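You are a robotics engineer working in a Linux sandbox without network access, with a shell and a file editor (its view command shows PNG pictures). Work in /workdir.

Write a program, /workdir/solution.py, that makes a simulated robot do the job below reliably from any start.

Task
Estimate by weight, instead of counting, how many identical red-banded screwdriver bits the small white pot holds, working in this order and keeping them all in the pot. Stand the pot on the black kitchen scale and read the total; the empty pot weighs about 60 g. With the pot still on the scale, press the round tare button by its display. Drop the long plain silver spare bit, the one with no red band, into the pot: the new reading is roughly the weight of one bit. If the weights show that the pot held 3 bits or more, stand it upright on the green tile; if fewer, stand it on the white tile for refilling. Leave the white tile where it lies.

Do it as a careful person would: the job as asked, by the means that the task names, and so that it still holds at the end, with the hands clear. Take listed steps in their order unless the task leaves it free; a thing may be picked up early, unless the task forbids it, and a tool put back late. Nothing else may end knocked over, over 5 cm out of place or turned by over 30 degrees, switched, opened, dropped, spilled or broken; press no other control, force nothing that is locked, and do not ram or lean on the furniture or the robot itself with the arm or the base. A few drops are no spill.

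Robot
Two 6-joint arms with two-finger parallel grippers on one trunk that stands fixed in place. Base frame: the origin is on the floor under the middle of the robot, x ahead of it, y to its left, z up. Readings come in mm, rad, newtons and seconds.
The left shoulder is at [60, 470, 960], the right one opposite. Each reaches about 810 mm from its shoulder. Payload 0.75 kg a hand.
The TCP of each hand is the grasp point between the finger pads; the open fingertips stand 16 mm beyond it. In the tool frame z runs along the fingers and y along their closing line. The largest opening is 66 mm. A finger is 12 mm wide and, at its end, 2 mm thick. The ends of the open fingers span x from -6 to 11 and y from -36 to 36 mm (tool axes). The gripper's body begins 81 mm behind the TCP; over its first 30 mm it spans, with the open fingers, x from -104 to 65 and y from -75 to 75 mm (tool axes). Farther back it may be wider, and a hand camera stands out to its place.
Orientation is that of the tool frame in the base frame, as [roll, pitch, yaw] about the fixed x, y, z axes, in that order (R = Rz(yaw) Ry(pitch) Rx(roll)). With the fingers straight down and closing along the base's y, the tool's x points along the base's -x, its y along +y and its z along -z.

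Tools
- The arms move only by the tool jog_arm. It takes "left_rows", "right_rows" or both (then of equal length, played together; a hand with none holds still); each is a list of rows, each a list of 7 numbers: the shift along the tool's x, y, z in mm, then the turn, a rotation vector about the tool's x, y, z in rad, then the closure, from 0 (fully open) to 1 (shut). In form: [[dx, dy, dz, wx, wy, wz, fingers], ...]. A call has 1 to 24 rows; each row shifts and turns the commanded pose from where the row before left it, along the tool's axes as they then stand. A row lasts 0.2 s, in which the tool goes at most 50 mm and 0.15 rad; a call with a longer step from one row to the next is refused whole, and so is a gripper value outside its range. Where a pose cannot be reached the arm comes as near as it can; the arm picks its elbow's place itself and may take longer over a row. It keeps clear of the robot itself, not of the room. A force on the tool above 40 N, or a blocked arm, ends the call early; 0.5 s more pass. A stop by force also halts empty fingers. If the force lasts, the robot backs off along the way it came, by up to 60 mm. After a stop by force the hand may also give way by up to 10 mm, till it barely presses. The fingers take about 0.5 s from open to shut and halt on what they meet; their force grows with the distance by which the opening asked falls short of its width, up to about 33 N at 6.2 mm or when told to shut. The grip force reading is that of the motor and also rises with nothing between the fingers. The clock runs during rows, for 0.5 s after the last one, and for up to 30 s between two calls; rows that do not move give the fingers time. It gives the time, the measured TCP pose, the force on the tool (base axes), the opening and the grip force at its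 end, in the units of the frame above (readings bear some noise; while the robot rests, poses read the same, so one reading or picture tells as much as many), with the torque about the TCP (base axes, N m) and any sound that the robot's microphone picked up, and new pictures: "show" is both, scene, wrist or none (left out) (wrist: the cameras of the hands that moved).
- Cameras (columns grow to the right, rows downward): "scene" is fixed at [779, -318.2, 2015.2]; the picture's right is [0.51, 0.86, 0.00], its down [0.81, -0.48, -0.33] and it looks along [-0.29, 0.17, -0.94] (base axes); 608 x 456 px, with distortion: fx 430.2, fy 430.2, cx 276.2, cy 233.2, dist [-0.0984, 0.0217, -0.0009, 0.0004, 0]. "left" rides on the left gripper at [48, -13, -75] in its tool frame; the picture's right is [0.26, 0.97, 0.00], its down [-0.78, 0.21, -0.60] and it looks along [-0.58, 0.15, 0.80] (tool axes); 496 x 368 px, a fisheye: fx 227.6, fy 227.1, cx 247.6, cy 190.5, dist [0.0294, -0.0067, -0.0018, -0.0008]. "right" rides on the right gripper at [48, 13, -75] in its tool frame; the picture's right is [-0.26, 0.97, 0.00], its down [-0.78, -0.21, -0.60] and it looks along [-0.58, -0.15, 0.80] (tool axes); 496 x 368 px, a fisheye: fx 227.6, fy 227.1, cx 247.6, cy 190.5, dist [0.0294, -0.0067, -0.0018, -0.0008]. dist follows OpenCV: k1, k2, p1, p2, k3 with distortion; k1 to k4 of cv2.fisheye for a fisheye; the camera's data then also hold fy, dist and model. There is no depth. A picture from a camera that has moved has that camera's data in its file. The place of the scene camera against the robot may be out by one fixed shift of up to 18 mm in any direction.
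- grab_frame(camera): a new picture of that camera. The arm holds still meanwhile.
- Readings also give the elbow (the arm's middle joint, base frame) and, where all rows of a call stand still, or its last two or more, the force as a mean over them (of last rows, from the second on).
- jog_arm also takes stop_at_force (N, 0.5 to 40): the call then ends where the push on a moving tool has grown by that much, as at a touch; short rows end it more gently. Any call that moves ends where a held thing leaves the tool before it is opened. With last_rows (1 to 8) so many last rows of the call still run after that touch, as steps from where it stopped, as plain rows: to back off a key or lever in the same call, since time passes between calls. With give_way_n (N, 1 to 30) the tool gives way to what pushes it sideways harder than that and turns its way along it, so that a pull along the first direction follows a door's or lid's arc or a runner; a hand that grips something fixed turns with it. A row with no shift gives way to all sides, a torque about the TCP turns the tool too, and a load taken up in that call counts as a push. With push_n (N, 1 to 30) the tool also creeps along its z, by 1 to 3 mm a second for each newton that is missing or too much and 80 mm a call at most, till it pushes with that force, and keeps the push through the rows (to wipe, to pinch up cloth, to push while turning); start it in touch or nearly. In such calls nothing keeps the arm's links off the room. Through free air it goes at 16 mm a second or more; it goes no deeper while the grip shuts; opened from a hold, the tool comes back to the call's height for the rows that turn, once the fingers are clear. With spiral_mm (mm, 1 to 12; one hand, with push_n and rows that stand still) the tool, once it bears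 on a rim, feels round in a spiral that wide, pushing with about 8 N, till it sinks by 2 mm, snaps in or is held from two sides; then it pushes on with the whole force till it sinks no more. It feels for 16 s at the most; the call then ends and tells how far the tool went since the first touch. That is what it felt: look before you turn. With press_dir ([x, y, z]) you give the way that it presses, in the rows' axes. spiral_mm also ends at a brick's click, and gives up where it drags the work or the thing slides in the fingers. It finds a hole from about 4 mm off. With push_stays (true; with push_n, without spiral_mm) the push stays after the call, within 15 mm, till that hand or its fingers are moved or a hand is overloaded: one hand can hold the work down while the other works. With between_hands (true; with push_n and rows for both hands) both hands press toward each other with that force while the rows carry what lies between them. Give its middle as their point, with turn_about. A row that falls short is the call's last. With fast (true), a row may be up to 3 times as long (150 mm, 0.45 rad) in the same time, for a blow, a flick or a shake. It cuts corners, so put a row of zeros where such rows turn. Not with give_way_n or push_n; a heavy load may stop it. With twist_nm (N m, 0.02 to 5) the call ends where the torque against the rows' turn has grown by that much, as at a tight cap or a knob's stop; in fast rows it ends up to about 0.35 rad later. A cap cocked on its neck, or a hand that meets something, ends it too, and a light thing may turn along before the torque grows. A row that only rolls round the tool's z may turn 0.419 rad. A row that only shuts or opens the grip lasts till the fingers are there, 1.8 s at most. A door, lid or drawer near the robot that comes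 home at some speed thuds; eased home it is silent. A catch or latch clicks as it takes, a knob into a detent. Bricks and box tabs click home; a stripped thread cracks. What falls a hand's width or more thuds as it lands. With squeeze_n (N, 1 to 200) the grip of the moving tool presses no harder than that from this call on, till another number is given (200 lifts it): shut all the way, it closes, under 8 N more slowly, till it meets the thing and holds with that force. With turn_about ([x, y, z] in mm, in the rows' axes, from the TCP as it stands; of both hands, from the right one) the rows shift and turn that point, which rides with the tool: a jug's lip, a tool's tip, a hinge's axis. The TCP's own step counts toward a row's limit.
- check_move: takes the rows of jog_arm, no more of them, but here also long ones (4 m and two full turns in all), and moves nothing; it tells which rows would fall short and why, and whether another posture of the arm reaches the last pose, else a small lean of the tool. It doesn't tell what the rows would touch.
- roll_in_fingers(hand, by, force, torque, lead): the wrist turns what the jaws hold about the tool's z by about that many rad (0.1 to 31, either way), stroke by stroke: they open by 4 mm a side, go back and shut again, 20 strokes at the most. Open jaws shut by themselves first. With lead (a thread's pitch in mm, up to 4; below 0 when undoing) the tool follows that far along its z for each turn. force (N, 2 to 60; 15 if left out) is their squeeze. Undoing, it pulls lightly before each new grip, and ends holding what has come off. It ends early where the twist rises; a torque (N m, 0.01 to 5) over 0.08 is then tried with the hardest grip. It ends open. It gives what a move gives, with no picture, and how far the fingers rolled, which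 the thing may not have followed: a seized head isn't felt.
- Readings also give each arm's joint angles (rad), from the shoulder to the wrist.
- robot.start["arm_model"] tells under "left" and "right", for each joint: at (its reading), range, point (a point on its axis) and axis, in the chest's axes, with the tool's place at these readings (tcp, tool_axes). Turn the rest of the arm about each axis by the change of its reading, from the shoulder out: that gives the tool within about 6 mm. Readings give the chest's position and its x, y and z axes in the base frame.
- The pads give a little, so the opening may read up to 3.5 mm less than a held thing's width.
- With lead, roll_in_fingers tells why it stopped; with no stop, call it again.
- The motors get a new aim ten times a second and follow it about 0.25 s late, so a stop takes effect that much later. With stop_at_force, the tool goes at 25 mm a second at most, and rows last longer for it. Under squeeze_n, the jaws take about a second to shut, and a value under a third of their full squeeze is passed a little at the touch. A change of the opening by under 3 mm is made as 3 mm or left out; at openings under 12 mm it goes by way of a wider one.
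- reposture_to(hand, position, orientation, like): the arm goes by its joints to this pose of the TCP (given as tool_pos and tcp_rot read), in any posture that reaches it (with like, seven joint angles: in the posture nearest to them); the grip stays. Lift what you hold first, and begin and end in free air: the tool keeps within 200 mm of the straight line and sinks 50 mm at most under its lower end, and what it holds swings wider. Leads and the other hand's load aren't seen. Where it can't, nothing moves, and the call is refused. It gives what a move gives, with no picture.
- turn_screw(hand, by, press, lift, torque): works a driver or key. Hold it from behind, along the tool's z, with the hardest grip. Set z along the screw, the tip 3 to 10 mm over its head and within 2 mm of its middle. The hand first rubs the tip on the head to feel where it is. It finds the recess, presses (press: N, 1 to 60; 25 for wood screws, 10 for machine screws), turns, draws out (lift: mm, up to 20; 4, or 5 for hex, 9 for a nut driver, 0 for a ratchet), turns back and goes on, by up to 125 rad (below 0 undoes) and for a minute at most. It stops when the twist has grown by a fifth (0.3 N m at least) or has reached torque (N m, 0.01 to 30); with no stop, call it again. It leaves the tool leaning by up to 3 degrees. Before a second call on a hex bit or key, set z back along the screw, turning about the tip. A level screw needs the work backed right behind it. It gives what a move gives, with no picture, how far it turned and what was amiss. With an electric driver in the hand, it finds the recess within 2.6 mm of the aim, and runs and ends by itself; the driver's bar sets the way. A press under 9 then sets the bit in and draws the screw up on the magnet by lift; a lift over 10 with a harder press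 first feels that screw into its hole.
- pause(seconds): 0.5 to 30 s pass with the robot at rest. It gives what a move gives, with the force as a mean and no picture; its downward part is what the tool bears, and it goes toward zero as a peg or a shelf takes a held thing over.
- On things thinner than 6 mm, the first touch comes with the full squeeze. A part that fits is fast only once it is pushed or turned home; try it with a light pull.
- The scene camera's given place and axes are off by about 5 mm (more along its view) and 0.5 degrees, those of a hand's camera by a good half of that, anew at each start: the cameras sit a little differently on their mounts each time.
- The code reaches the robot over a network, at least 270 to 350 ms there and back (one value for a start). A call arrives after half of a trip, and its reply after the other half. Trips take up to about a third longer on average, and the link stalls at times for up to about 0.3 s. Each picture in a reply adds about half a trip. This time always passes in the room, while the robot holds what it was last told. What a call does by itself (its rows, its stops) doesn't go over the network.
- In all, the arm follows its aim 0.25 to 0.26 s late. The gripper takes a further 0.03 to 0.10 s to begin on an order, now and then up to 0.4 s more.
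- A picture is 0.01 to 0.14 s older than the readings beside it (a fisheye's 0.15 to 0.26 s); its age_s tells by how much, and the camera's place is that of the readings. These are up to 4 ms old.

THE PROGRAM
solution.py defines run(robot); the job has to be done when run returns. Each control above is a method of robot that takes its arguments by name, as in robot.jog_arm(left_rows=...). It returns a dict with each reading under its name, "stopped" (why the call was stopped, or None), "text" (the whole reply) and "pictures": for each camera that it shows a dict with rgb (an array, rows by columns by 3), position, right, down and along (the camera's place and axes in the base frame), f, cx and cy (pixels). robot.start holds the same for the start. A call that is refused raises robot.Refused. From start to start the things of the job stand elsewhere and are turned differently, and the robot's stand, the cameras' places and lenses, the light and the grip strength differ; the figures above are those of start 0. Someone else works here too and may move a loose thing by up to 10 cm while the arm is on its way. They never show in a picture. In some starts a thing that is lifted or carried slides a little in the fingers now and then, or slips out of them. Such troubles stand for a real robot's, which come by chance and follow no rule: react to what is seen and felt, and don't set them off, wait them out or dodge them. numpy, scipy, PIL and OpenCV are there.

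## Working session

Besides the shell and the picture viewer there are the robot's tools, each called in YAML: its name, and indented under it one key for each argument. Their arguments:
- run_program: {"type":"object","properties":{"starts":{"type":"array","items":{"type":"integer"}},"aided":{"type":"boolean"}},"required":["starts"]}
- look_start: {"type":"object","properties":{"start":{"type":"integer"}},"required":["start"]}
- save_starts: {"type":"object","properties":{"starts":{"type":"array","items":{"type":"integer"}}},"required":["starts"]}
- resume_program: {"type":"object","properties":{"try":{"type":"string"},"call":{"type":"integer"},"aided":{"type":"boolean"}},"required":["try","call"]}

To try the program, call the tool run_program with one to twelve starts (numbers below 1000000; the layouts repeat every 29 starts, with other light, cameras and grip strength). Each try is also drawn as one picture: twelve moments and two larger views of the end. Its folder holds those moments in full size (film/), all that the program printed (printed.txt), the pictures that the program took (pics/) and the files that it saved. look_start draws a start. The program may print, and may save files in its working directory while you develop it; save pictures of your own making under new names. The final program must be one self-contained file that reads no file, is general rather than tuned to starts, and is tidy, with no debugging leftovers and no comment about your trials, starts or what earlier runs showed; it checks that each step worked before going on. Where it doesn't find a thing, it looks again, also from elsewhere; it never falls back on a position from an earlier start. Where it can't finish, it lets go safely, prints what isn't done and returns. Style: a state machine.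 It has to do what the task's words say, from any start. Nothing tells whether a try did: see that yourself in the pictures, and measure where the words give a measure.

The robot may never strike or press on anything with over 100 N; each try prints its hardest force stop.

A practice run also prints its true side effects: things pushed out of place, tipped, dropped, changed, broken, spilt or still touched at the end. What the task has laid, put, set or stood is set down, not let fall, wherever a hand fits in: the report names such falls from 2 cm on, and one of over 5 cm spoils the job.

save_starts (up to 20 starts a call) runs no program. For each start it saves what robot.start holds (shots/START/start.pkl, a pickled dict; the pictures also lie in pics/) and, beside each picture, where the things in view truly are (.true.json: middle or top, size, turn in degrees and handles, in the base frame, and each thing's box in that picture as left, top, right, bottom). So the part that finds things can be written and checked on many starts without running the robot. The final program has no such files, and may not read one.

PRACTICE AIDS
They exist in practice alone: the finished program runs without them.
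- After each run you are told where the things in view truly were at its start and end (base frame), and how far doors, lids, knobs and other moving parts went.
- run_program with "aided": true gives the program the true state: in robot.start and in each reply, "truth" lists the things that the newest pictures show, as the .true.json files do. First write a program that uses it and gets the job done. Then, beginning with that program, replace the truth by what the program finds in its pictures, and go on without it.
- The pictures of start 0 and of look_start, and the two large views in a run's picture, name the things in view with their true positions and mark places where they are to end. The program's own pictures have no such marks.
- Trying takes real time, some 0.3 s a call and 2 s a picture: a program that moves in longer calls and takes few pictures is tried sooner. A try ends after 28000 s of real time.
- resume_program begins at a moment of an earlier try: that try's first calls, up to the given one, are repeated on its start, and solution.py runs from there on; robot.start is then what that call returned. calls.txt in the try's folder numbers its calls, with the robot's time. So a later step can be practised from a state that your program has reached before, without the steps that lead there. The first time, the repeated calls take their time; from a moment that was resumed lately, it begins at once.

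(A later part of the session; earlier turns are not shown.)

run_program:
  starts: [1,0,2,4]
  aided: true

```text
start 1: the program ran to its end; ended at 251 s after 100 calls; force stops 0; side effects: none; picture: runs/007_start1/film.png
truly, at the start (base frame, mm): glue pot middle [607.0, -244.0, 885.0], turned 74.0 degrees; kitchen scale pan top [620.0, -54.0, 878.0], turned 180.0 degrees; kitchen scale tare button middle [565.0, 50.0, 879.0], slid to -0.0 (shut 0.0, open 2.0); long driver bit middle [547.0, -345.0, 863.0], turned -147.0 degrees; green subway tile middle [638.0, 149.0, 864.0], turned -164.0 degrees; white subway tile middle [630.0, -460.0, 864.0], turned -8.0 degrees; driver bit middle [595.0, -245.0, 873.0], turned 74.0 degrees; kitchen scale middle [620.0, -36.0, 869.0], turned 180.0 degrees; driver bit middle [606.0, -248.0, 873.0], turned 74.0 degrees; driver bit middle [616.0, -251.0, 873.0], turned 74.0 degrees
truly, at the end (base frame, mm): glue pot middle [594.0, -32.0, 903.0], turned 87.0 degrees; kitchen scale pan top [620.0, -54.0, 878.0], turned 180.0 degrees; kitchen scale tare button middle [565.0, 50.0, 879.0], slid to -0.0 (shut 0.0, open 2.0); long driver bit middle [547.0, -345.0, 863.0], turned -147.0 degrees; green subway tile middle [638.0, 149.0, 864.0], turned -164.0 degrees; white subway tile middle [630.0, -460.0, 864.0], turned -8.0 degrees; patched panel middle [620.0, 630.0, 869.0], turned -90.0 degrees
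truly, parts that move: kitchen scale tare button slides from 0 (shut) to 2 (open) mm: -0 at the start, -0 to 2 on the way, -0 at the end; trim bench middle drawer slides from 0 (shut) to 360 (open) mm: 0 at the start, 0 to 0 on the way, 0 at the end; trim bench right drawer slides from 0 (shut) to 360 (open) mm: 0 at the start, 0 to 0 on the way, 0 at the end
are bit into the pot: the bit is not where it was expected.
       r move [ 496.  -119.4  990. ] err [1.6 1.7 1.2] el 0.76 tilt 10 F 8 w 65.9
       r move [ 300.1 -540.3 1120.1] err [ 1.9  1.2 -0.3] el 1.72 tilt 0 F 13 w 65.9
  SEARCH scale [620.8 -33.1 860. ] [620. -36. 860.]
  SEARCH green tile [638.1 153.5 860.3] [638. 149. 860.]
  SEARCH white tile [ 635.3 -461.9  860.4] [ 630. -460.  860.]
  SEARCH pot [597.2 -26.7 878.1] [594. -32. 878.]
  SEARCH bit None [ 547. -345.  859.]
       r move [ 538.8 -329.2 1049.2] err [ 0.9 -0.  -1.9] el 1.06 tilt 10 F 23 w 65.9
  SEARCH bit [ 629.9 -124.5  875.8] [ 547. -345.  859.]
       r move [ 585.7 -140.   965.4] err [ 0.  -1.1 -0.4] el 0.98 tilt 29 F 22 w 65.9
  FIT grip_bit bit sup 0.69 1.00 step [-3.1  0.4 -0.2] cam [-0. -0. -0.] true [ 79.8 220.9  16.6] tilt 1
       r move [ 601.6 -134.   930.4] err [ 0.6 -2.1 -0.2] el 0.94 tilt 29 F 22 w 21.6
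       r reach [ 601.6 -134.   930.4] err [1.2 2.  0.7] el 0.94 tilt 30 F 20 w 21.6
  FIT grip_bit bit sup 0.57 1.00 step [-0.7 -0.2 -0.1] cam [ 0. -0.  0.] true [ 79.1 220.7  16.5] tilt 1
Setback while trying to drop the spare bit into the pot: the bit is not where it was expected.
       r move [ 570.5 -143.2  990. ] err [2.  0.9 2.4] el 1.04 tilt 31 F 24 w 21.6
       r move [ 300.1 -540.3 1120.1] err [-0.4 -1.9  0.3] el 1.72 tilt 0 F 13 w 66.0
  SEARCH scale [620.7 -33.1 860. ] [620. -36. 860.]
  SEARCH green tile [638.  153.5 860.3] [638. 149. 860.]
  SEARCH white tile [ 635.4 -461.8  860.4] [ 630. -460.  860.]
  SEARCH pot [597.  -26.7 878.1] [594. -32. 878.]
  SEARCH bit None [ 547. -345.  859.]
       r move [ 539.6 -335.7 1049.2] err [ 0.1 -0.1  0.7] el 1.10 tilt 10 F 20 w 66.0
  SEARCH bit [490.  -49.6 859.4] [ 547. -345.  859.]
       r move [486.7 -73.5 957.5] err [ 1.  -0.2  1.6] el 0.86 tilt 16 F 8 w 66.0
  FIT grip_bit bit sup 0.60 1.00 step [-9.6  0.1  0.3] cam [ 0.  -0.  -0.1] true [-66.6 295.6   0.7] tilt 1
       r move [475.  -56.2 920.2] err [ 0.4 -0.4  0.7] el 0.89 tilt 11 F 7 w 21.8
  FIT grip_bit bit sup 0.45 1.00 step [ 4.8 -0.   0.6] cam [ 0.   0.1 -0. ] true [-61.9 295.6   1.3] tilt 1
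Setback while trying to drop the spare bit into the pot: the bit is not where it was expected.
       r move [469.2 -68.8 990. ] err [ 0.9 -0.4  0.6] el 0.78 tilt 11 F 8 w 21.8
       r move [ 300.1 -540.3 1120.1] err [-1.5 -1.2 -1. ] el 1.73 tilt 0 F 8 w 66.0
Not done: drop the spare bit into the pot; read the weight of one bit; stand the pot on its tile.
END

start 0: the program ran to its end; ended at 623 s after 271 calls; force stops 0; side effects: none; picture: runs/007_start0/film.png
truly, at the start (base frame, mm): glue pot middle [608.0, -70.0, 885.0], turned -51.0 degrees; kitchen scale pan top [620.0, 115.0, 878.0], turned 180.0 degrees; kitchen scale tare button middle [565.0, 219.0, 879.0], slid to -0.0 (shut 0.0, open 2.0); long driver bit middle [532.0, -221.0, 863.0], turned 104.0 degrees; green subway tile middle [632.0, 408.0, 864.0], turned 65.0 degrees; white subway tile middle [624.0, -375.0, 864.0], turned -8.0 degrees; kitchen scale middle [620.0, 133.0, 869.0], turned 180.0 degrees; driver bit middle [597.0, -73.0, 873.0], turned -51.0 degrees; driver bit middle [605.0, -66.0, 873.0], turned -51.0 degrees; driver bit middle [614.0, -60.0, 873.0], turned -51.0 degrees
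truly, at the end (base frame, mm): glue pot middle [591.0, 94.0, 903.0], turned -27.0 degrees; kitchen scale pan top [620.0, 115.0, 878.0], turned 180.0 degrees; kitchen scale tare button middle [565.0, 219.0, 879.0], slid to -0.0 (shut 0.0, open 2.0); long driver bit middle [532.0, -221.0, 863.0], turned 104.0 degrees; green subway tile middle [632.0, 408.0, 864.0], turned 65.0 degrees; white subway tile middle [624.0, -375.0, 864.0], turned -8.0 degrees; patched panel middle [620.0, 730.0, 869.0], turned -90.0 degrees
truly, parts that move: kitchen scale tare button slides from 0 (shut) to 2 (open) mm: -0 at the start, -0 to 2 on the way, -0 at the end; trim bench middle drawer slides from 0 (shut) to 360 (open) mm: 0 at the start, 0 to 0 on the way, 0 at the end; trim bench right drawer slides from 0 (shut) to 360 (open) mm: 0 at the start, 0 to 0 on the way, 0 at the end
 move [567.2 222.9 917.6] err [-2.  -0.3 -0.5] el 1.01 tilt 10 F 26 w 0.0
       l move [567.2 222.9 904.6] err [-0.7 -0.6  0.7] el 1.02 tilt 10 F 8 w 0.0
NOTE ['heard: click']
       l lower_to_touch [567.2 222.9 896.6] err [-0.3 -0.5 -0.3] el 1.04 tilt 10 F 7 w 0.0
       l lower_to_touch [567.2 222.9 892.6] err [-0.  -0.7  2.9] el 1.04 tilt 10 F 12 w 0.0
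       l lower_to_touch [567.2 222.9 888.6] err [ 0.1 -0.6  6.6] el 1.05 tilt 10 F 22 w 0.0
       l move [557.9 227.5 954.6] err [-1.   1.2 -5. ] el 0.99 tilt 10 F 9 w 0.0
       l move [610.9 227.4 947.7] err [-1.9  0.1 -4.1] el 0.88 tilt 19 F 5 w 66.1
  FIT read_scale scale sup 0.99 0.57 step [ 2.   1.4 -0.9] cam [ 0.   0.1 -0.1] true [ 2.   4.9 -2.8] tilt 0
  OCR 0.97 4.26 0
       l move [606.7 223.2 957.2] err [-0.5 -1.1 -1.1] el 0.84 tilt 19 F 4 w 66.1
  FIT read_scale scale sup 1.00 0.51 step [ 1.7  2.8 -3.7] cam [-0.9 -0.6 -0.1] true [ 1.7  6.2 -5.6] tilt 0
  OCR 0.97 3.82 0
Setback while trying to drop the spare bit into the pot: there is no way to take the bit.
       l move [594.8 222.4 990. ] err [-1.1 -0.  -3. ] el 0.81 tilt 18 F 9 w 66.1
       l move [ 300.2  540.  1120.2] err [-1.3 -5.3 -0.4] el 1.71 tilt 0 F 14 w 66.1
  SEARCH scale [614.1 135.5 860.6] [620. 133. 860.]
  SEARCH green tile [624.5 411.8 859.9] [632. 408. 860.]
  SEARCH white tile [ 619.5 -372.6  860.8] [ 624. -375.  860.]
  SEARCH pot None [591.  94. 878.]
  SEARCH bit [584.4  89.  878. ] [ 532. -221.  859.]
       r move [ 539.6 -335.7 1049.2] err [-0.7 -0.9 -1.1] el 1.10 tilt 10 F 23 w 65.5
  SEARCH pot None [591.  94. 878.]
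       r move [ 558.9 -518.  1049.2] err [ 0.7 -1.1  1. ] el 1.06 tilt 10 F 19 w 65.5
  SEARCH pot None [591.  94. 878.]
       r move [ 577.9 -211.1 1037.3] err [ 0.3 -0.1 -1.5] el 0.98 tilt 25 F 7 w 65.5
  SEARCH pot None [591.  94. 878.]
       r move [ 578.2 -211.2 1035.8] err [-0.1  0.7 -0.4] el 0.98 tilt 25 F 13 w 65.5
       r move [ 300.2 -540.  1120.2] err [ 1.1 -0.1 -0.3] el 1.71 tilt 0 F 14 w 65.5
       l move [ 520.    80.8 1033.4] err [-1.2  0.7 -1.3] el 0.87 tilt 28 F 29 w 66.1
  SEARCH pot [594.5 102.4 877.2] [591.  94. 878.]
Setback while trying to drop the spare bit into the pot: there is no way to take the bit.
       l move [ 518.8   81.5 1032.1] err [ 1.3 -0.9  0.1] el 0.87 tilt 28 F 11 w 66.1
       l move [ 300.2  540.  1120.2] err [ 0.7  1.4 -0.1] el 1.69 tilt 0 F 14 w 66.1
Not done: drop the spare bit into the pot; read the weight of one bit; stand the pot on its tile.
END

start 2: the program ran to its end; ended at 337 s after 128 calls; force stops 0; side effects: none; picture: runs/007_start2/film.png
truly, at the start (base frame, mm): glue pot middle [656.0, -337.0, 885.0], turned 8.0 degrees; kitchen scale pan top [620.0, -150.0, 878.0], turned 180.0 degrees; kitchen scale tare button middle [565.0, -46.0, 879.0], slid to -0.0 (shut 0.0, open 2.0); long driver bit middle [558.0, -380.0, 863.0], turned -61.0 degrees; green subway tile middle [703.0, 246.0, 864.0], turned 76.0 degrees; white subway tile middle [597.0, -466.0, 864.0], turned 1.0 degrees; driver bit middle [650.0, -327.0, 873.0], turned 8.0 degrees; driver bit middle [651.0, -338.0, 873.0], turned 8.0 degrees; driver bit middle [653.0, -349.0, 873.0], turned 8.0 degrees; driver bit middle [651.0, -338.0, 867.0], turned 8.0 degrees; driver bit middle [653.0, -349.0, 867.0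], turned 8.0 degrees; kitchen scale middle [620.0, -132.0, 869.0], turned 180.0 degrees
truly, at the end (base frame, mm): glue pot middle [620.0, -149.0, 903.0], turned 32.0 degrees; kitchen scale pan top [620.0, -150.0, 878.0], turned 180.0 degrees; kitchen scale tare button middle [565.0, -46.0, 879.0], slid to -0.0 (shut 0.0, open 2.0); long driver bit middle [558.0, -380.0, 863.0], turned -61.0 degrees; green subway tile middle [703.0, 246.0, 864.0], turned 76.0 degrees; white subway tile middle [597.0, -466.0, 864.0], turned 1.0 degrees; patched panel middle [620.0, 480.0, 869.0], turned -90.0 degrees
truly, parts that move: kitchen scale tare button slides from 0 (shut) to 2 (open) mm: -0 at the start, -0 to 2 on the way, -0 at the end; trim bench middle drawer slides from 0 (shut) to 360 (open) mm: 0 at the start, 0 to 0 on the way, 0 at the end; trim bench right drawer slides from 0 (shut) to 360 (open) mm: 0 at the start, 0 to 0 on the way, 0 at the end; trim bench left drawer slides from 0 (shut) to 360 (open) mm: 0 at the start, 0 to 0 on the way, 0 at the end
RCH bit None [ 558. -380.  859.]
       l move [ 563.   254.4 1043.6] err [ 1.  -0.3  0. ] el 0.95 tilt 18 F 10 w 66.0
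  SEARCH bit [480.1 183.3 860. ] [ 558. -380.  859.]
       l move [480.  179.5 961. ] err [ 4.6 -0.1  0.7] el 1.04 tilt 0 F 9 w 66.0
  FIT grip_bit bit sup 0.62 1.00 step [-21.2   0.9  -0.3] cam [-0.  -0.1  0. ] true [-99.1 564.3   0.7] tilt 1
       l move [458.8 180.5 920.7] err [ 1.3 -0.3 -2.7] el 1.27 tilt 0 F 23 w 22.3
  FIT grip_bit bit sup 0.43 0.89 step [-1.6  0.  -0.1] cam [ 0. -0. -0.] true [-100.7  564.3    0.6] tilt 1
Setback while trying to drop the spare bit into the pot: the bit is not where it was expected.
       l move [460.1 180.4 990. ] err [-0.9 -1.   0.9] el 1.10 tilt 0 F 9 w 22.3
       l move [ 300.1  540.1 1120.1] err [ 1.2 -2.3 -1.8] el 1.73 tilt 0 F 13 w 66.0
  SEARCH scale [ 619.3 -132.5  861. ] [ 620. -132.  860.]
  SEARCH green tile [702.1 248.3 861.1] [703. 246. 860.]
  SEARCH white tile [ 596.  -471.8  860.6] [ 597. -466.  860.]
  SEARCH pot [ 621.6 -148.3  878. ] [ 620. -149.  878.]
  SEARCH bit None [ 558. -380.  859.]
       r move [ 539.6 -335.7 1049.2] err [-3.2  2.7 -2.1] el 1.10 tilt 10 F 22 w 66.0
  SEARCH bit None [ 558. -380.  859.]
       r move [ 558.9 -518.  1049.2] err [ 4.5  2.3 -2.6] el 1.04 tilt 10 F 20 w 66.0
  SEARCH bit None [ 558. -380.  859.]
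       r move [ 577.9 -211.  1037.3] err [ 0.4 -1.7 -2.3] el 0.96 tilt 24 F 25 w 66.0
  SEARCH bit None [ 558. -380.  859.]
       r move [ 578.3 -212.7 1035. ] err [ 1.2  0.5 -0.1] el 0.95 tilt 24 F 12 w 66.0
       r move [ 300.1 -539.9 1120.1] err [-3.8 -2.3 -0.8] el 1.73 tilt 0 F 16 w 66.0
       l move [ 520.    80.8 1033.4] err [-1.9 -1.3  2.9] el 0.91 tilt 28 F 27 w 66.0
  SEARCH bit [ 554.2 -246.6  859.5] [ 558. -380.  859.]
       l move [ 518.1   79.5 1036.3] err [ 0.4 -0.5  0.7] el 0.91 tilt 29 F 22 w 66.0
       l move [ 300.1  540.1 1120.1] err [ 2.2 -0.   1.8] el 1.70 tilt 0 F 14 w 66.0
       r move [ 552.9 -243.1  960.5] err [ 0.1 -0.7 14.2] el 0.80 tilt 1 F 19 w 66.0
  FIT grip_bit bit sup 0.13 1.00 step [-8.6 -2.   0. ] cam [ 0. -0.  0.] true [-12.4 131.4   0.5] tilt 1
Setback while trying to drop the spare bit into the pot: the bit is not where it was expected.
       r move [ 552.7 -243.9  990. ] err [-1.  -1.  -0.5] el 0.74 tilt 1 F 33 w 66.0
       r move [ 300.1 -539.9 1120.1] err [ 1.   2.6 -1.4] el 1.71 tilt 0 F 15 w 66.0
Not done: drop the spare bit into the pot; read the weight of one bit; stand the pot on its tile.
END

start 4: the program ran to its end; ended at 344 s after 140 calls; force stops 0; side effects: none; picture: runs/007_start4/film.png
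truly, at the start (base frame, mm): glue pot middle [680.0, -285.0, 885.0], turned 116.0 degrees; kitchen scale pan top [620.0, -78.0, 878.0], turned 180.0 degrees; kitchen scale tare button middle [565.0, 26.0, 879.0], slid to -0.0 (shut 0.0, open 2.0); long driver bit middle [562.0, -340.0, 863.0], turned -17.0 degrees; green subway tile middle [621.0, 177.0, 864.0], turned 178.0 degrees; white subway tile middle [670.0, -580.0, 864.0], turned 13.0 degrees; kitchen scale middle [620.0, -60.0, 869.0], turned 180.0 degrees
truly, at the end (base frame, mm): glue pot middle [592.0, -57.0, 903.0], turned 137.0 degrees; kitchen scale pan top [620.0, -78.0, 878.0], turned 180.0 degrees; kitchen scale tare button middle [565.0, 26.0, 879.0], slid to -0.0 (shut 0.0, open 2.0); long driver bit middle [562.0, -340.0, 863.0], turned -17.0 degrees; green subway tile middle [621.0, 177.0, 864.0], turned 178.0 degrees; white subway tile middle [670.0, -580.0, 864.0], turned 13.0 degrees; patched panel middle [620.0, 430.0, 869.0], turned -90.0 degrees
truly, parts that move: kitchen scale tare button slides from 0 (shut) to 2 (open) mm: -0 at the start, -0 to 2 on the way, -0 at the end; trim bench middle drawer slides from 0 (shut) to 360 (open) mm: 0 at the start, 0 to 0 on the way, 0 at the end; trim bench right drawer slides from 0 (shut) to 360 (open) mm: 0 at the start, 0 to 0 on the way, 0 at the end; trim bench left drawer slides from 0 (shut) to 360 (open) mm: 0 at the start, 0 to 0 on the way, 0 at the end
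78.]
       r move [ 560.6 -511.6 1049.2] err [-0.5 -1.7  0.6] el 1.07 tilt 10 F 24 w 65.9
  SEARCH pot None [592. -57. 878.]
       r move [ 571.3 -190.3 1037.3] err [ 0.7 -1.   2.4] el 0.93 tilt 25 F 17 w 65.9
  SEARCH pot [589.9 -55.4 880.7] [592. -57. 878.]
       r move [ 538.8 -329.1 1049.2] err [1.3 0.3 1.9] el 1.08 tilt 10 F 13 w 65.9
  SEARCH bit [ 463.6 -448.2  860.2] [ 562. -340.  859.]
       r move [ 463.6 -444.4  961.2] err [-0.3  1.3  1.8] el 1.66 tilt 0 F 6 w 65.9
  FIT grip_bit bit sup 0.46 1.00 step [-20.4  -4.   -0.1] cam [ 0.  -0.1  0. ] true [-118.8 -112.2    1.1] tilt 1
Setback while trying to drop the spare bit into the pot: the bit is not where it was expected.
       r move [ 463.2 -443.   990. ] err [-1.1 -0.4 -0.5] el 1.60 tilt 0 F 10 w 65.9
       r move [ 300.  -540.  1120.2] err [-2.7  0.6 -1.6] el 1.74 tilt 0 F 8 w 65.9
  SEARCH scale [618.  -57.5 860.5] [620. -60. 860.]
  SEARCH green tile [619.7 181.3 860.5] [621. 177. 860.]
  SEARCH white tile [ 667.9 -581.4  860.5] [ 670. -580.  860.]
  SEARCH pot None [592. -57. 878.]
  SEARCH bit None [ 562. -340.  859.]
       r move [ 539.6 -335.7 1049.2] err [-1.9 -0.2  0.1] el 1.13 tilt 10 F 22 w 65.9
  SEARCH pot None [592. -57. 878.]
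       r move [ 558.9 -518.  1049.2] err [ 1.3  0.6 -1.1] el 1.09 tilt 10 F 24 w 65.9
  SEARCH pot None [592. -57. 878.]
       r move [ 577.9 -211.  1037.3] err [ 2.6  0.2 -0.3] el 0.99 tilt 25 F 14 w 65.9
  SEARCH pot [589.7 -56.5 880.5] [592. -57. 878.]
       r move [ 539.6 -335.7 1049.2] err [-0. -3. -3.] el 1.13 tilt 10 F 25 w 65.9
  SEARCH bit None [ 562. -340.  859.]
       r move [ 558.9 -518.  1049.2] err [-1.4 -0.8 -0.3] el 1.10 tilt 10 F 25 w 65.9
  SEARCH bit [ 477.4 -566.6  860. ] [ 562. -340.  859.]
       r move [ 477.7 -570.4  961. ] err [-0.5 -0.4  1.6] el 1.54 tilt 0 F 7 w 65.9
  FIT grip_bit bit sup 0.69 1.00 step [-5.5  0.2 -0.3] cam [ 0. -0.  0.] true [ -90.1 -226.5    0.8] tilt 1
       r move [ 472.  -570.3  920.8] err [ 0.7 -0.3  4.2] el 1.64 tilt 0 F 7 w 22.2
  FIT grip_bit bit sup 0.45 1.00 step [-0.5  2.3 -0.1] cam [-0. -0.  0.] true [ -90.6 -224.2    0.6] tilt 1
Setback while trying to drop the spare bit into the pot: the bit is not where it was expected.
       r move [ 472.4 -570.5  990. ] err [ 0.9 -1.   0.5] el 1.48 tilt 0 F 10 w 22.2
       r move [ 300.  -540.  1120.2] err [-0.2 -1.7  0.1] el 1.73 tilt 0 F 12 w 65.9
Not done: drop the spare bit into the pot; read the weight of one bit; stand the pot on its tile.
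END
```

```bash
cd /workdir && ls -la . src dev runs && wc -l src/*.py && cat src/a_head.py src/b_view.py
```

```text
.:
total 40128
drwxr-xr-x  9 agent agent     4096 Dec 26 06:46 .
drwxr-xr-x 22 root  root      4096 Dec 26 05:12 ..
drwxr-xr-x  2 agent agent     4096 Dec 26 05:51 __pycache__
-rw-r--r--  1 agent agent      501 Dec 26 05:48 an1.py
-rw-r--r--  1 agent agent     1244 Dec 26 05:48 an2.py
-rw-r--r--  1 agent agent     2123 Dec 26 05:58 an3.py
-rw-r--r--  1 agent agent     2024 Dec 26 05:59 an4.py
-rw-r--r--  1 agent agent      801 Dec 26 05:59 an5.py
-rwxr-xr-x  1 agent agent      126 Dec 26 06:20 build.sh
-rw-r--r--  1 agent agent 40199465 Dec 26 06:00 cal.pkl
-rw-r--r--  1 agent agent     4633 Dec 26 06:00 cal.py
-rw-r--r--  1 agent agent     1502 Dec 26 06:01 cal2.py
drwxr-xr-x  2 agent agent     4096 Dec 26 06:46 dev
-rwxr-xr-x  1 agent agent      154 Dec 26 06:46 devbuild.sh
-rw-r--r--  1 agent agent     2043 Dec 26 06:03 fing.py
-rw-r--r--  1 agent agent     2419 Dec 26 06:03 fing2.py
-rw-r--r--  1 agent agent     1293 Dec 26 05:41 geo.py
-rw-r--r--  1 agent agent    96521 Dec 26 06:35 glyph.pkl
-rw-r--r--  1 agent agent   583038 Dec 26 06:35 gs.pkl
-rw-r--r--  1 agent agent     1248 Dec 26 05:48 kin.py
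-rw-r--r--  1 agent agent      654 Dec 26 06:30 lib.py
-rw-r--r--  1 agent agent      657 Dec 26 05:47 mont.py
-rw-r--r--  1 agent agent      630 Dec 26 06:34 ocr1.py
-rw-r--r--  1 agent agent     2654 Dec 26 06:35 ocr2.py
-rw-r--r--  1 agent agent     1384 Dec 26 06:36 ocr3.py
drwxr-xr-x  2 agent agent     4096 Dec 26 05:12 pics
drwxr-xr-x 15 agent agent     4096 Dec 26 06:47 runs
drwxr-xr-x 42 agent agent     4096 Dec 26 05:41 shots
-rw-r--r--  1 agent agent    69168 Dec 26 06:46 solution.py
drwxr-xr-x  2 agent agent     4096 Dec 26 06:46 src
drwxr-xr-x  3 agent agent     4096 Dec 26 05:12 start0
-rw-r--r--  1 agent agent      934 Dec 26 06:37 t_bit.py
-rw-r--r--  1 agent agent      706 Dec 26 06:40 t_green.py
-rw-r--r--  1 agent agent     1659 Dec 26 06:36 t_ocr.py
-rw-r--r--  1 agent agent      942 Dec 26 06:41 t_scene.py
-rw-r--r--  1 agent agent      867 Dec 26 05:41 tab.py

dev:
total 36
drwxr-xr-x 2 agent agent 4096 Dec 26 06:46 .
drwxr-xr-x 9 agent agent 4096 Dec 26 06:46 ..
-rw-r--r-- 1 agent agent 3057 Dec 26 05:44 exp1.py
-rw-r--r-- 1 agent agent 3131 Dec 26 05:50 exp2.py
-rw-r--r-- 1 agent agent 5795 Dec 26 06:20 exp3.py
-rw-r--r-- 1 agent agent  860 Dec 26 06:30 exp4.py
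-rw-r--r-- 1 agent agent  962 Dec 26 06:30 spy.py
-rw-r--r-- 1 agent agent 2289 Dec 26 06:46 wrap.py

runs:
total 60
drwxr-xr-x 15 agent agent 4096 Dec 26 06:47 .
drwxr-xr-x  9 agent agent 4096 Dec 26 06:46 ..
drwxr-xr-x  4 agent agent 4096 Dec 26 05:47 003_start1
drwxr-xr-x  4 agent agent 4096 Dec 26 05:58 004_start1
drwxr-xr-x  4 agent agent 4096 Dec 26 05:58 004_start3
drwxr-xr-x  4 agent agent 4096 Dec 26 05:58 004_start5
drwxr-xr-x  4 agent agent 4096 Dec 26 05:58 004_start8
drwxr-xr-x  4 agent agent 4096 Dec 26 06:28 005_start1
drwxr-xr-x  4 agent agent 4096 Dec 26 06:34 006_start0
drwxr-xr-x  4 agent agent 4096 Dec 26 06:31 006_start17
drwxr-xr-x  4 agent agent 4096 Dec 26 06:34 006_start7
drwxr-xr-x  4 agent agent 4096 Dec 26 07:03 007_start0
drwxr-xr-x  4 agent agent 4096 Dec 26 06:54 007_start1
drwxr-xr-x  4 agent agent 4096 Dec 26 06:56 007_start2
drwxr-xr-x  4 agent agent 4096 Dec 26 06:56 007_start4

src:
total 88
drwxr-xr-x 2 agent agent  4096 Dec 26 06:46 .
drwxr-xr-x 9 agent agent  4096 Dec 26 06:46 ..
-rw-r--r-- 1 agent agent  4313 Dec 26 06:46 a_head.py
-rw-r--r-- 1 agent agent 12038 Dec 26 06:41 b_view.py
-rw-r--r-- 1 agent agent  6984 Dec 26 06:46 c_search.py
-rw-r--r-- 1 agent agent  5161 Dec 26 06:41 d_display.py
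-rw-r--r-- 1 agent agent 12899 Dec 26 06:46 e_arm.py
-rw-r--r-- 1 agent agent  6266 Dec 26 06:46 f_plan.py
-rw-r--r-- 1 agent agent 18243 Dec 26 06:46 g_job.py
  119 src/a_head.py
  233 src/b_view.py
  133 src/c_search.py
   75 src/d_display.py
  258 src/e_arm.py
  126 src/f_plan.py
  414 src/g_job.py
 1358 total
"""Estimate by weight how many bits the pot holds, then stand it on the matching tile.

The scene camera finds the things roughly. Before a hand acts on a thing, the thing's outline
is fitted in that hand's camera, which also corrects the hand's read orientation. The job itself
is the state machine in class Job. Lengths are in mm and angles in rad, in the base frame.
"""
from collections import Counter
from dataclasses import dataclass, replace
from enum import Enum
from itertools import product

import cv2
import numpy as np
from scipy.optimize import least_squares
from scipy.spatial.transform import Rotation

UP = np.array([0.0, 0.0, 1.0])
DEG = np.pi / 180

# The task.
EMPTY_POT_GRAMS = 60.0
ENOUGH_BITS = 3

# The things. A thing's own frame has its origin in the middle of its foot.
BENCH_Z, BENCH_EDGE = 860.0, 495.0
BENCH_X = (470.0, 830.0)            # the part of the room that is searched
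BENCH_Y = (-760.0, 620.0)
POT_HEIGHT, POT_RIM, POT_FOOT, POT_WALL = 50.0, 39.5, 35.0, 2.0
POT_SLOPE = (POT_RIM - POT_FOOT) / POT_HEIGHT
SCALE_SIZE, SCALE_HEIGHT, SCALE_CORNER = (170.0, 220.0), 18.0, 22.0
PAN_SIZE, PAN_MIDDLE = (146.0, 140.0), np.array([0.0, -18.0, SCALE_HEIGHT])
LOGO_MIDDLE = np.array([0.0, -92.0, SCALE_HEIGHT])
DISPLAY_SIZE, DISPLAY_MIDDLE = (61.0, 25.0), np.array([0.0, 86.3, 19.5])
BUTTON_TOP = np.array([-55.0, 86.0, 21.0])
TILE_SIZE, TILE_HEIGHT = (150.0, 74.0), 8.0
BIT_SIZE, BIT_HEIGHT = (50.0, 7.0), 6.4
TILES = ("green tile", "white tile")
TOPS = {"scale": SCALE_HEIGHT, "green tile": TILE_HEIGHT, "white tile": TILE_HEIGHT}
FOOTPRINTS = {"scale": (SCALE_SIZE, SCALE_CORNER), "pot": ((2 * POT_RIM,) * 2, POT_RIM), "bit": (BIT_SIZE, 0.0),
              "green tile": (TILE_SIZE, 0.0), "white tile": (TILE_SIZE, 0.0)}

# The gripper, in the tool frame; a finger's y counts from its gripping face.
FULL_OPENING = 66.0
FINGERTIP = np.array([3.8, 0.0, 16.0])
FINGER_EDGE = np.array([[16.0, 21.8, -25.0], [8.7, 0.3, 16.7], [-1.0, -0.1, 15.5], [-22.9, 6.0, -45.0]])
FINGER_SOLIDS = (
    np.array([[8.7, 0, 16.7], [-1, 0, 15.5], [19, 28, -37], [19, 5, -37], [-30, 8, -62], [-30, 32, -62]]),
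    np.array([[x, y, z] for x, z in ((19, -37), (25, -42), (28, -48), (27, -56), (10, -75), (-20, -60))
              for y in (3, 26)]),
)

# Moving.
GENTLE, FAST = 18.0, 38.0           # mm a row
CLEAR_HEIGHT = BENCH_Z + 130.0      # an empty hand travels at least this high
TILTS = np.arange(10, 56, 3) * DEG  # of the fingers from straight down
CARRY_HEIGHT = BENCH_Z + SCALE_HEIGHT + 16.0    # of the carried pot's foot
POT_GRIP_DEPTH, POT_OPENING, BIT_OPENING = 19.0, 42.0, 22.0


def turn(vector):
    """The rotation matrix (or matrices) of a rotation vector (or vectors)."""
    return Rotation.from_rotvec(vector).as_matrix()


def turn_vector(matrix):
    return Rotation.from_matrix(matrix).as_rotvec()


def heading(angle):
    return np.array([np.cos(angle), np.sin(angle), 0.0])


def level_distance(a, b):
    return float(np.hypot(*(np.asarray(a) - b)[:2]))


def ramp(value, low, high):
    return np.clip((value - low) / (high - low), 0.0, 1.0)


class Setback(Exception):
    """A step did not work out."""


@dataclass
class Pose:
    place: np.ndarray
    axes: np.ndarray                # as columns

    def to_base(self, points):
        return np.asarray(points) @ self.axes.T + self.place

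    def to_own(self, points):
        return (np.asarray(points) - self.place) @ self.axes

    def shifted(self, shift):
        return Pose(self.place + shift, self.axes)

    def back(self, distance):
        return self.shifted(-distance * self.axes[:, 2])


@dataclass
class Thing:
    kind: str                       # "pot", "scale", "green tile", "white tile" or "bit"
    place: np.ndarray
    yaw: float = 0.0

    def to_base(self, points):
        return np.asarray(points) @ turn(UP * self.yaw).T + self.place

    def to_own(self, points):
        return (np.asarray(points) - self.place) @ turn(UP * self.yaw)

    def distance(self, points):
        """How far these points lie beyond the thing's footprint; below 0 over it."""
        size, corner = FOOTPRINTS[self.kind]
        beyond = np.abs(self.to_own(points)[..., :2]) - np.array(size) / 2 + corner
        return np.linalg.norm(np.maximum(beyond, 0), axis=-1) + np.minimum(beyond.max(-1), 0) - corner


# ---------------------------------------------------------------------------------------------
# Pictures

class View:
    """A picture with its camera's pose, and the two features that tell things from the bench:
    how light a pixel is, and how pale (free of the bench's orange)."""

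    def __init__(self, picture):
        self.lens = picture
        self.eye = np.array(picture["position"], float)
        self.axes = Rotation.from_matrix([picture[k] for k in ("right", "down", "along")]).as_matrix()
        self.pivot = self.eye
        self.rgb = np.asarray(picture["rgb"], np.float32)
        soft = cv2.GaussianBlur(self.rgb, (0, 0), 0.7)
        self.light = np.log(soft.mean(2) + 25)
        self.pale = np.log((soft[..., 2] + 20) / (soft[..., 0] + 20))
        self.hidden = np.ones(self.light.shape, np.float32)
        self.hidden[2:-2, 2:-2] = 0
        if picture["model"] == "fisheye":
            rows, columns = np.indices(self.light.shape)
            height, width = self.light.shape
            self.hidden[np.hypot(columns - width / 2, rows - height / 2) > 0.485 * width] = 1

    def carry(self, old, new):
        """Move the camera along with a frame that goes from one pose to another."""
        self.eye, self.axes = new.to_base(old.to_own(self.eye)), self.axes @ old.axes @ new.axes.T

    def project(self, points):
        x, y, z = np.moveaxis((points - self.eye) @ self.axes.T, -1, 0)
        k = self.lens["dist"]
        if self.lens["model"] == "fisheye":
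            radius = np.hypot(x, y) + 1e-9
            angle = np.minimum(np.arctan2(radius, z), 1.6)
            a2 = angle * angle
            gain = angle * (1 + a2 * (k[0] + a2 * (k[1] + a2 * (k[2] + a2 * k[3])))) / radius
            u, v = gain * x, gain * y
        else:
            x, y = x / z, y / z
            r2 = np.minimum(x * x + y * y, 2.0)
            gain = 1 + r2 * (k[0] + r2 * (k[1] + r2 * k[4]))
            u = gain * x + 2 * k[2] * x * y + k[3] * (r2 + 2 * x * x)
            v = gain * y + 2 * k[3] * x * y + k[2] * (r2 + 2 * y * y)
        return np.stack([self.lens["f"] * u + self.lens["cx"], self.lens["fy"] * v + self.lens["cy"]], -1)

    @staticmethod
    def sample(image, pixels):
        """The image's values at a grid of pixels."""
        return cv2.remap(image, pixels.astype(np.float32), None, cv2.INTER_LINEAR,
                         borderMode=cv2.BORDER_REPLICATE)

    def hide(self, solid, margin=4):
        """Leave out of all fits what lies behind this convex solid."""
        share = np.linspace(0, 1, 5)[:, None, None, None]
        points = (solid[:, None] * share + solid[None] * (1 - share)).reshape(-1, 3)
        hull = cv2.convexHull(np.round(self.project(points)).astype(np.int32))
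        cv2.fillConvexPoly(self.hidden, hull, 1.0)
        cv2.polylines(self.hidden, [hull], True, 1.0, 2 * margin)

    def normals(self, points, tangents):
        """Where outline points appear, and the outline's outward normals there."""
        pixels = self.project(points)
        along = self.project(points + 0.3 * tangents) - pixels
        along /= np.linalg.norm(along, axis=1)[:, None] + 1e-9
        return pixels, np.stack([-along[:, 1], along[:, 0]], 1)

    def contrast(self, pixels, normals, gains, gap):
        """How much each pixel looks like an outline of the kind that its gains describe
        (1 is a clear edge), and whether it is in sight."""
        inner, outer = pixels - gap * normals, pixels + gap * normals
        light_in, light_out = self.sample(self.light, inner), self.sample(self.light, outer)
        paler = self.sample(self.pale, inner) - self.sample(self.pale, outer)
        line = self.sample(self.light, pixels) - np.maximum(light_in, light_out)
        strength = (np.maximum(gains[..., 0] * paler, 0) + np.maximum(gains[..., 1] * (light_in - light_out), 0)
                    + np.maximum(gains[..., 2] * line, 0))
        seen = self.sample(self.hidden, inner) + self.sample(self.hidden, outer) < 0.1
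        return strength * seen, seen

    def edges(self, pixels, normals, gains, reach):
        """The best edge along each normal: its offset in pixels, its strength, and if in sight."""
        steps = np.arange(-reach - 0.5, reach + 0.6, 0.5)
        grid = pixels[:, None] + normals[:, None] * steps[:, None]
        strength, seen = self.contrast(grid, normals[:, None], gains[:, None], 1.5)
        best = (strength * np.exp(-0.5 * (steps / reach) ** 2))[:, 1:-1].argmax(1) + 1
        before, peak, after = (strength[np.arange(len(best)), best + i] for i in (-1, 0, 1))
        shift = np.clip(0.5 * (before - after) / np.minimum(before - 2 * peak + after, -1e-6), -1, 1)
        return steps[best] + 0.5 * shift, peak, seen[:, len(steps) // 2]


# ---------------------------------------------------------------------------------------------
# Outlines: points, tangents (anticlockwise as the camera sees them) and gains for
# [paler inside, lighter inside, a thin light line], all in the thing's own frame.

def rectangle(size, middle, step, corner=0.0):
    """Points round a level rectangle, and its outward normals there."""
    points, normals = [], []
    for side in range(4):
        out, along = heading(side * np.pi / 2), heading((side + 1) * np.pi / 2)
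        depth, half = size[side % 2] / 2, size[1 - side % 2] / 2 - max(corner, 1.5)
        for s in np.linspace(-half, half, max(3, int(2 * half / step))):
            points.append(out * depth + along * s)
            normals.append(out)
        for angle in np.linspace(0, np.pi / 2, 6)[1:-1] if corner else ():
            normals.append(heading(side * np.pi / 2 + angle))
            points.append(out * (depth - corner) + along * half + normals[-1] * corner)
    return np.array(points) + middle, np.array(normals)


def outline_part(points, tangents, gains):
    return points, tangents, np.broadcast_to(gains, (len(points), 3))


def pot_outline(eye):
    angles = np.linspace(0, 2 * np.pi, 56, endpoint=False)
    out = np.stack([np.cos(angles), np.sin(angles), 0 * angles], 1)
    along = np.cross(UP, out)
    rim, foot = out * POT_RIM + UP * POT_HEIGHT, out * POT_FOOT
    facing = ((out - POT_SLOPE * UP) * (eye - rim)).sum(1) / np.linalg.norm(eye - rim, axis=1)
    far, near, gains = facing < 0, facing > 0.12, [5.0, 2.0, 0.0]
    parts = [outline_part(rim[far], along[far], gains),
             outline_part(foot[~far], along[~far], gains),
             outline_part((rim - out * POT_WALL / 2)[near], along[near], [0.0, 0.0, 8.0])]
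    cosine = (POT_FOOT + POT_SLOPE * eye[2]) / max(np.hypot(*eye[:2]), 1e-6)
    for side in (1, -1) if abs(cosine) < 0.9 else ():
        flank = heading(np.arctan2(eye[1], eye[0]) + side * np.arccos(cosine))
        rise = flank * POT_SLOPE + UP
        heights = np.linspace(4, POT_HEIGHT - 4, 9)[:, None]
        parts.append(outline_part(flank * POT_FOOT + rise * heights, np.tile(side * rise, (9, 1)), gains))
    return parts


def scale_outline(eye):
    points, out = rectangle(SCALE_SIZE, UP * SCALE_HEIGHT, 6.0, SCALE_CORNER)
    sharp = ((eye - points) * out).sum(1) < 0.25 * (eye[2] - SCALE_HEIGHT)
    window, window_out = rectangle(DISPLAY_SIZE, DISPLAY_MIDDLE, 3.5)
    return [outline_part(points[sharp], np.cross(UP, out[sharp]), [2.0, -2.0, 0.0]),
            outline_part(window, np.cross(UP, window_out), [0.0, 2.5, 0.0])]


def tile_outline(eye):
    points, out = rectangle(TILE_SIZE, UP * TILE_HEIGHT, 5.0)
    side_shows = ((eye - points) * out).sum(1) > 0.25 * eye[2]
    return [outline_part(points, np.cross(UP, out), np.where(side_shows[:, None], [0, 4.0, 0], [3.0, 2.0, 0]))]


def bit_outline(eye):
    points, out = rectangle(BIT_SIZE, UP * BIT_HEIGHT / 2, 3.0)
    across = np.cross(eye - UP * BIT_HEIGHT / 2, [1.0, 0.0, 0.0])
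    points = points + points[:, 1:2] * (across / np.linalg.norm(across) - [0, 1, 0])
    return [outline_part(points, np.cross(UP, out), [4.0, 2.5, 0.0])]


def finger_outline(opening):
    points, tangents = [], []
    for side in (1, -1):
        corners = finger_points(FINGER_EDGE, opening, side)
        for a, b, shares in zip(corners, corners[1:], ((0.1, 0.93, 14), (0.2, 0.8, 5), (0.05, 0.75, 16))):
            points += [a + share * (b - a) for share in np.linspace(*shares)]
            tangents += [side * (b - a) / np.linalg.norm(b - a)] * shares[2]
    return np.array(points), np.array(tangents)


OUTLINES = {"pot": pot_outline, "scale": scale_outline, "bit": bit_outline,
            "green tile": tile_outline, "white tile": tile_outline}


def outline(thing, eye):
    return [np.concatenate(column) for column in zip(*OUTLINES[thing.kind](thing.to_own(eye)))]


@dataclass
class Fit:
    thing: Thing
    camera_turn: np.ndarray         # how the camera is turned about its pivot from its given pose
    support: float                  # the share of the outline in sight that lies on an edge
    in_sight: float                 # the share of the outline that is in sight

    def project(self, view, points):
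        """Where points of the thing's own frame appear."""
        return view.project((self.thing.to_base(points) - view.pivot) @ turn(self.camera_turn) + view.pivot)


def fit_outline(view, guess, spread, tries=1500):
    """Fit a thing's outline to a picture. Spread tells how far off the guess may be: sideways,
    in height, in yaw, and in the turn of the camera."""
    spread = np.maximum(np.array(spread, float)[[0, 0, 1, 2, 3, 3, 3]], 1e-4)

    def placed(points, changes):
        changes = np.atleast_2d(changes) * spread
        world = points @ turn(UP * (guess.yaw + changes[:, 3:4])).transpose(0, 2, 1)
        world += (guess.place + changes[:, :3] - view.pivot)[:, None]
        return world @ turn(changes[:, 4:]) + view.pivot

    def moved(change):
        return Thing(guess.kind, guess.place + (change * spread)[:3], guess.yaw + (change * spread)[3])

    def traced(change):
        eye = turn((change * spread)[4:]) @ (view.eye - view.pivot) + view.pivot
        points, tangents, gains = outline(moved(change), eye)
        world = placed(points, change)[0]
        return (points, gains, *view.normals(world, placed(points + tangents, change)[0] - world))

    def polish(change):
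        for reach in (5.0, 3.0, 2.0):
            points, gains, pixels, normals = traced(change)
            offsets, strength, seen = view.edges(pixels, normals, gains, reach)
            targets = pixels + offsets[:, None] * normals
            weights = ramp(strength, 0.25, 0.8) * seen

            def misfit(trial):
                errors = ((view.project(placed(points, trial)[0]) - targets) * normals).sum(1)
                return np.r_[weights * errors / np.sqrt(1 + (3 * errors / reach) ** 2), 1.2 * trial]

            change = least_squares(misfit, change, max_nfev=8).x
        _, gains, pixels, normals = traced(change)
        offsets, strength, seen = view.edges(pixels, normals, gains, 3.0)
        on_edge = ramp(strength, 0.2, 0.5) * ramp(np.abs(offsets), 2.0, 1.0) * seen
        return Fit(moved(change), (change * spread)[4:], on_edge.sum() / max(seen.sum(), 15), seen.mean())

    random = np.random.default_rng(0)
    changes, best = random.normal(size=(tries, 7)), np.zeros(7)
    size = np.ptp(traced(best)[2], axis=0).max()
    for gap, jitter in ((10.0, 0.35), (7.0, 0.2), (5.0, 0.1), (3.0, 0.05)):
        points, gains, _, normals = traced(best)
        strength, seen = view.contrast(view.project(placed(points[::2], changes)), normals[::2], gains[::2],
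                                       np.clip(size / 12, 2.0, gap))
        score = (np.minimum(strength, 1.0) + 0.3 * ~seen).mean(1) - 0.004 * (changes ** 2).sum(1)
        leaders = changes[np.argsort(-score)[:tries // 40]]
        best = leaders[0]
        changes = np.repeat(leaders, 20, axis=0)
        changes[1:] += jitter * random.normal(size=changes[1:].shape) * random.uniform(size=(len(changes) - 1, 1))
    return max((polish(change) for change in leaders[:9:4]), key=lambda fit: fit.support * np.sqrt(fit.in_sight))
```

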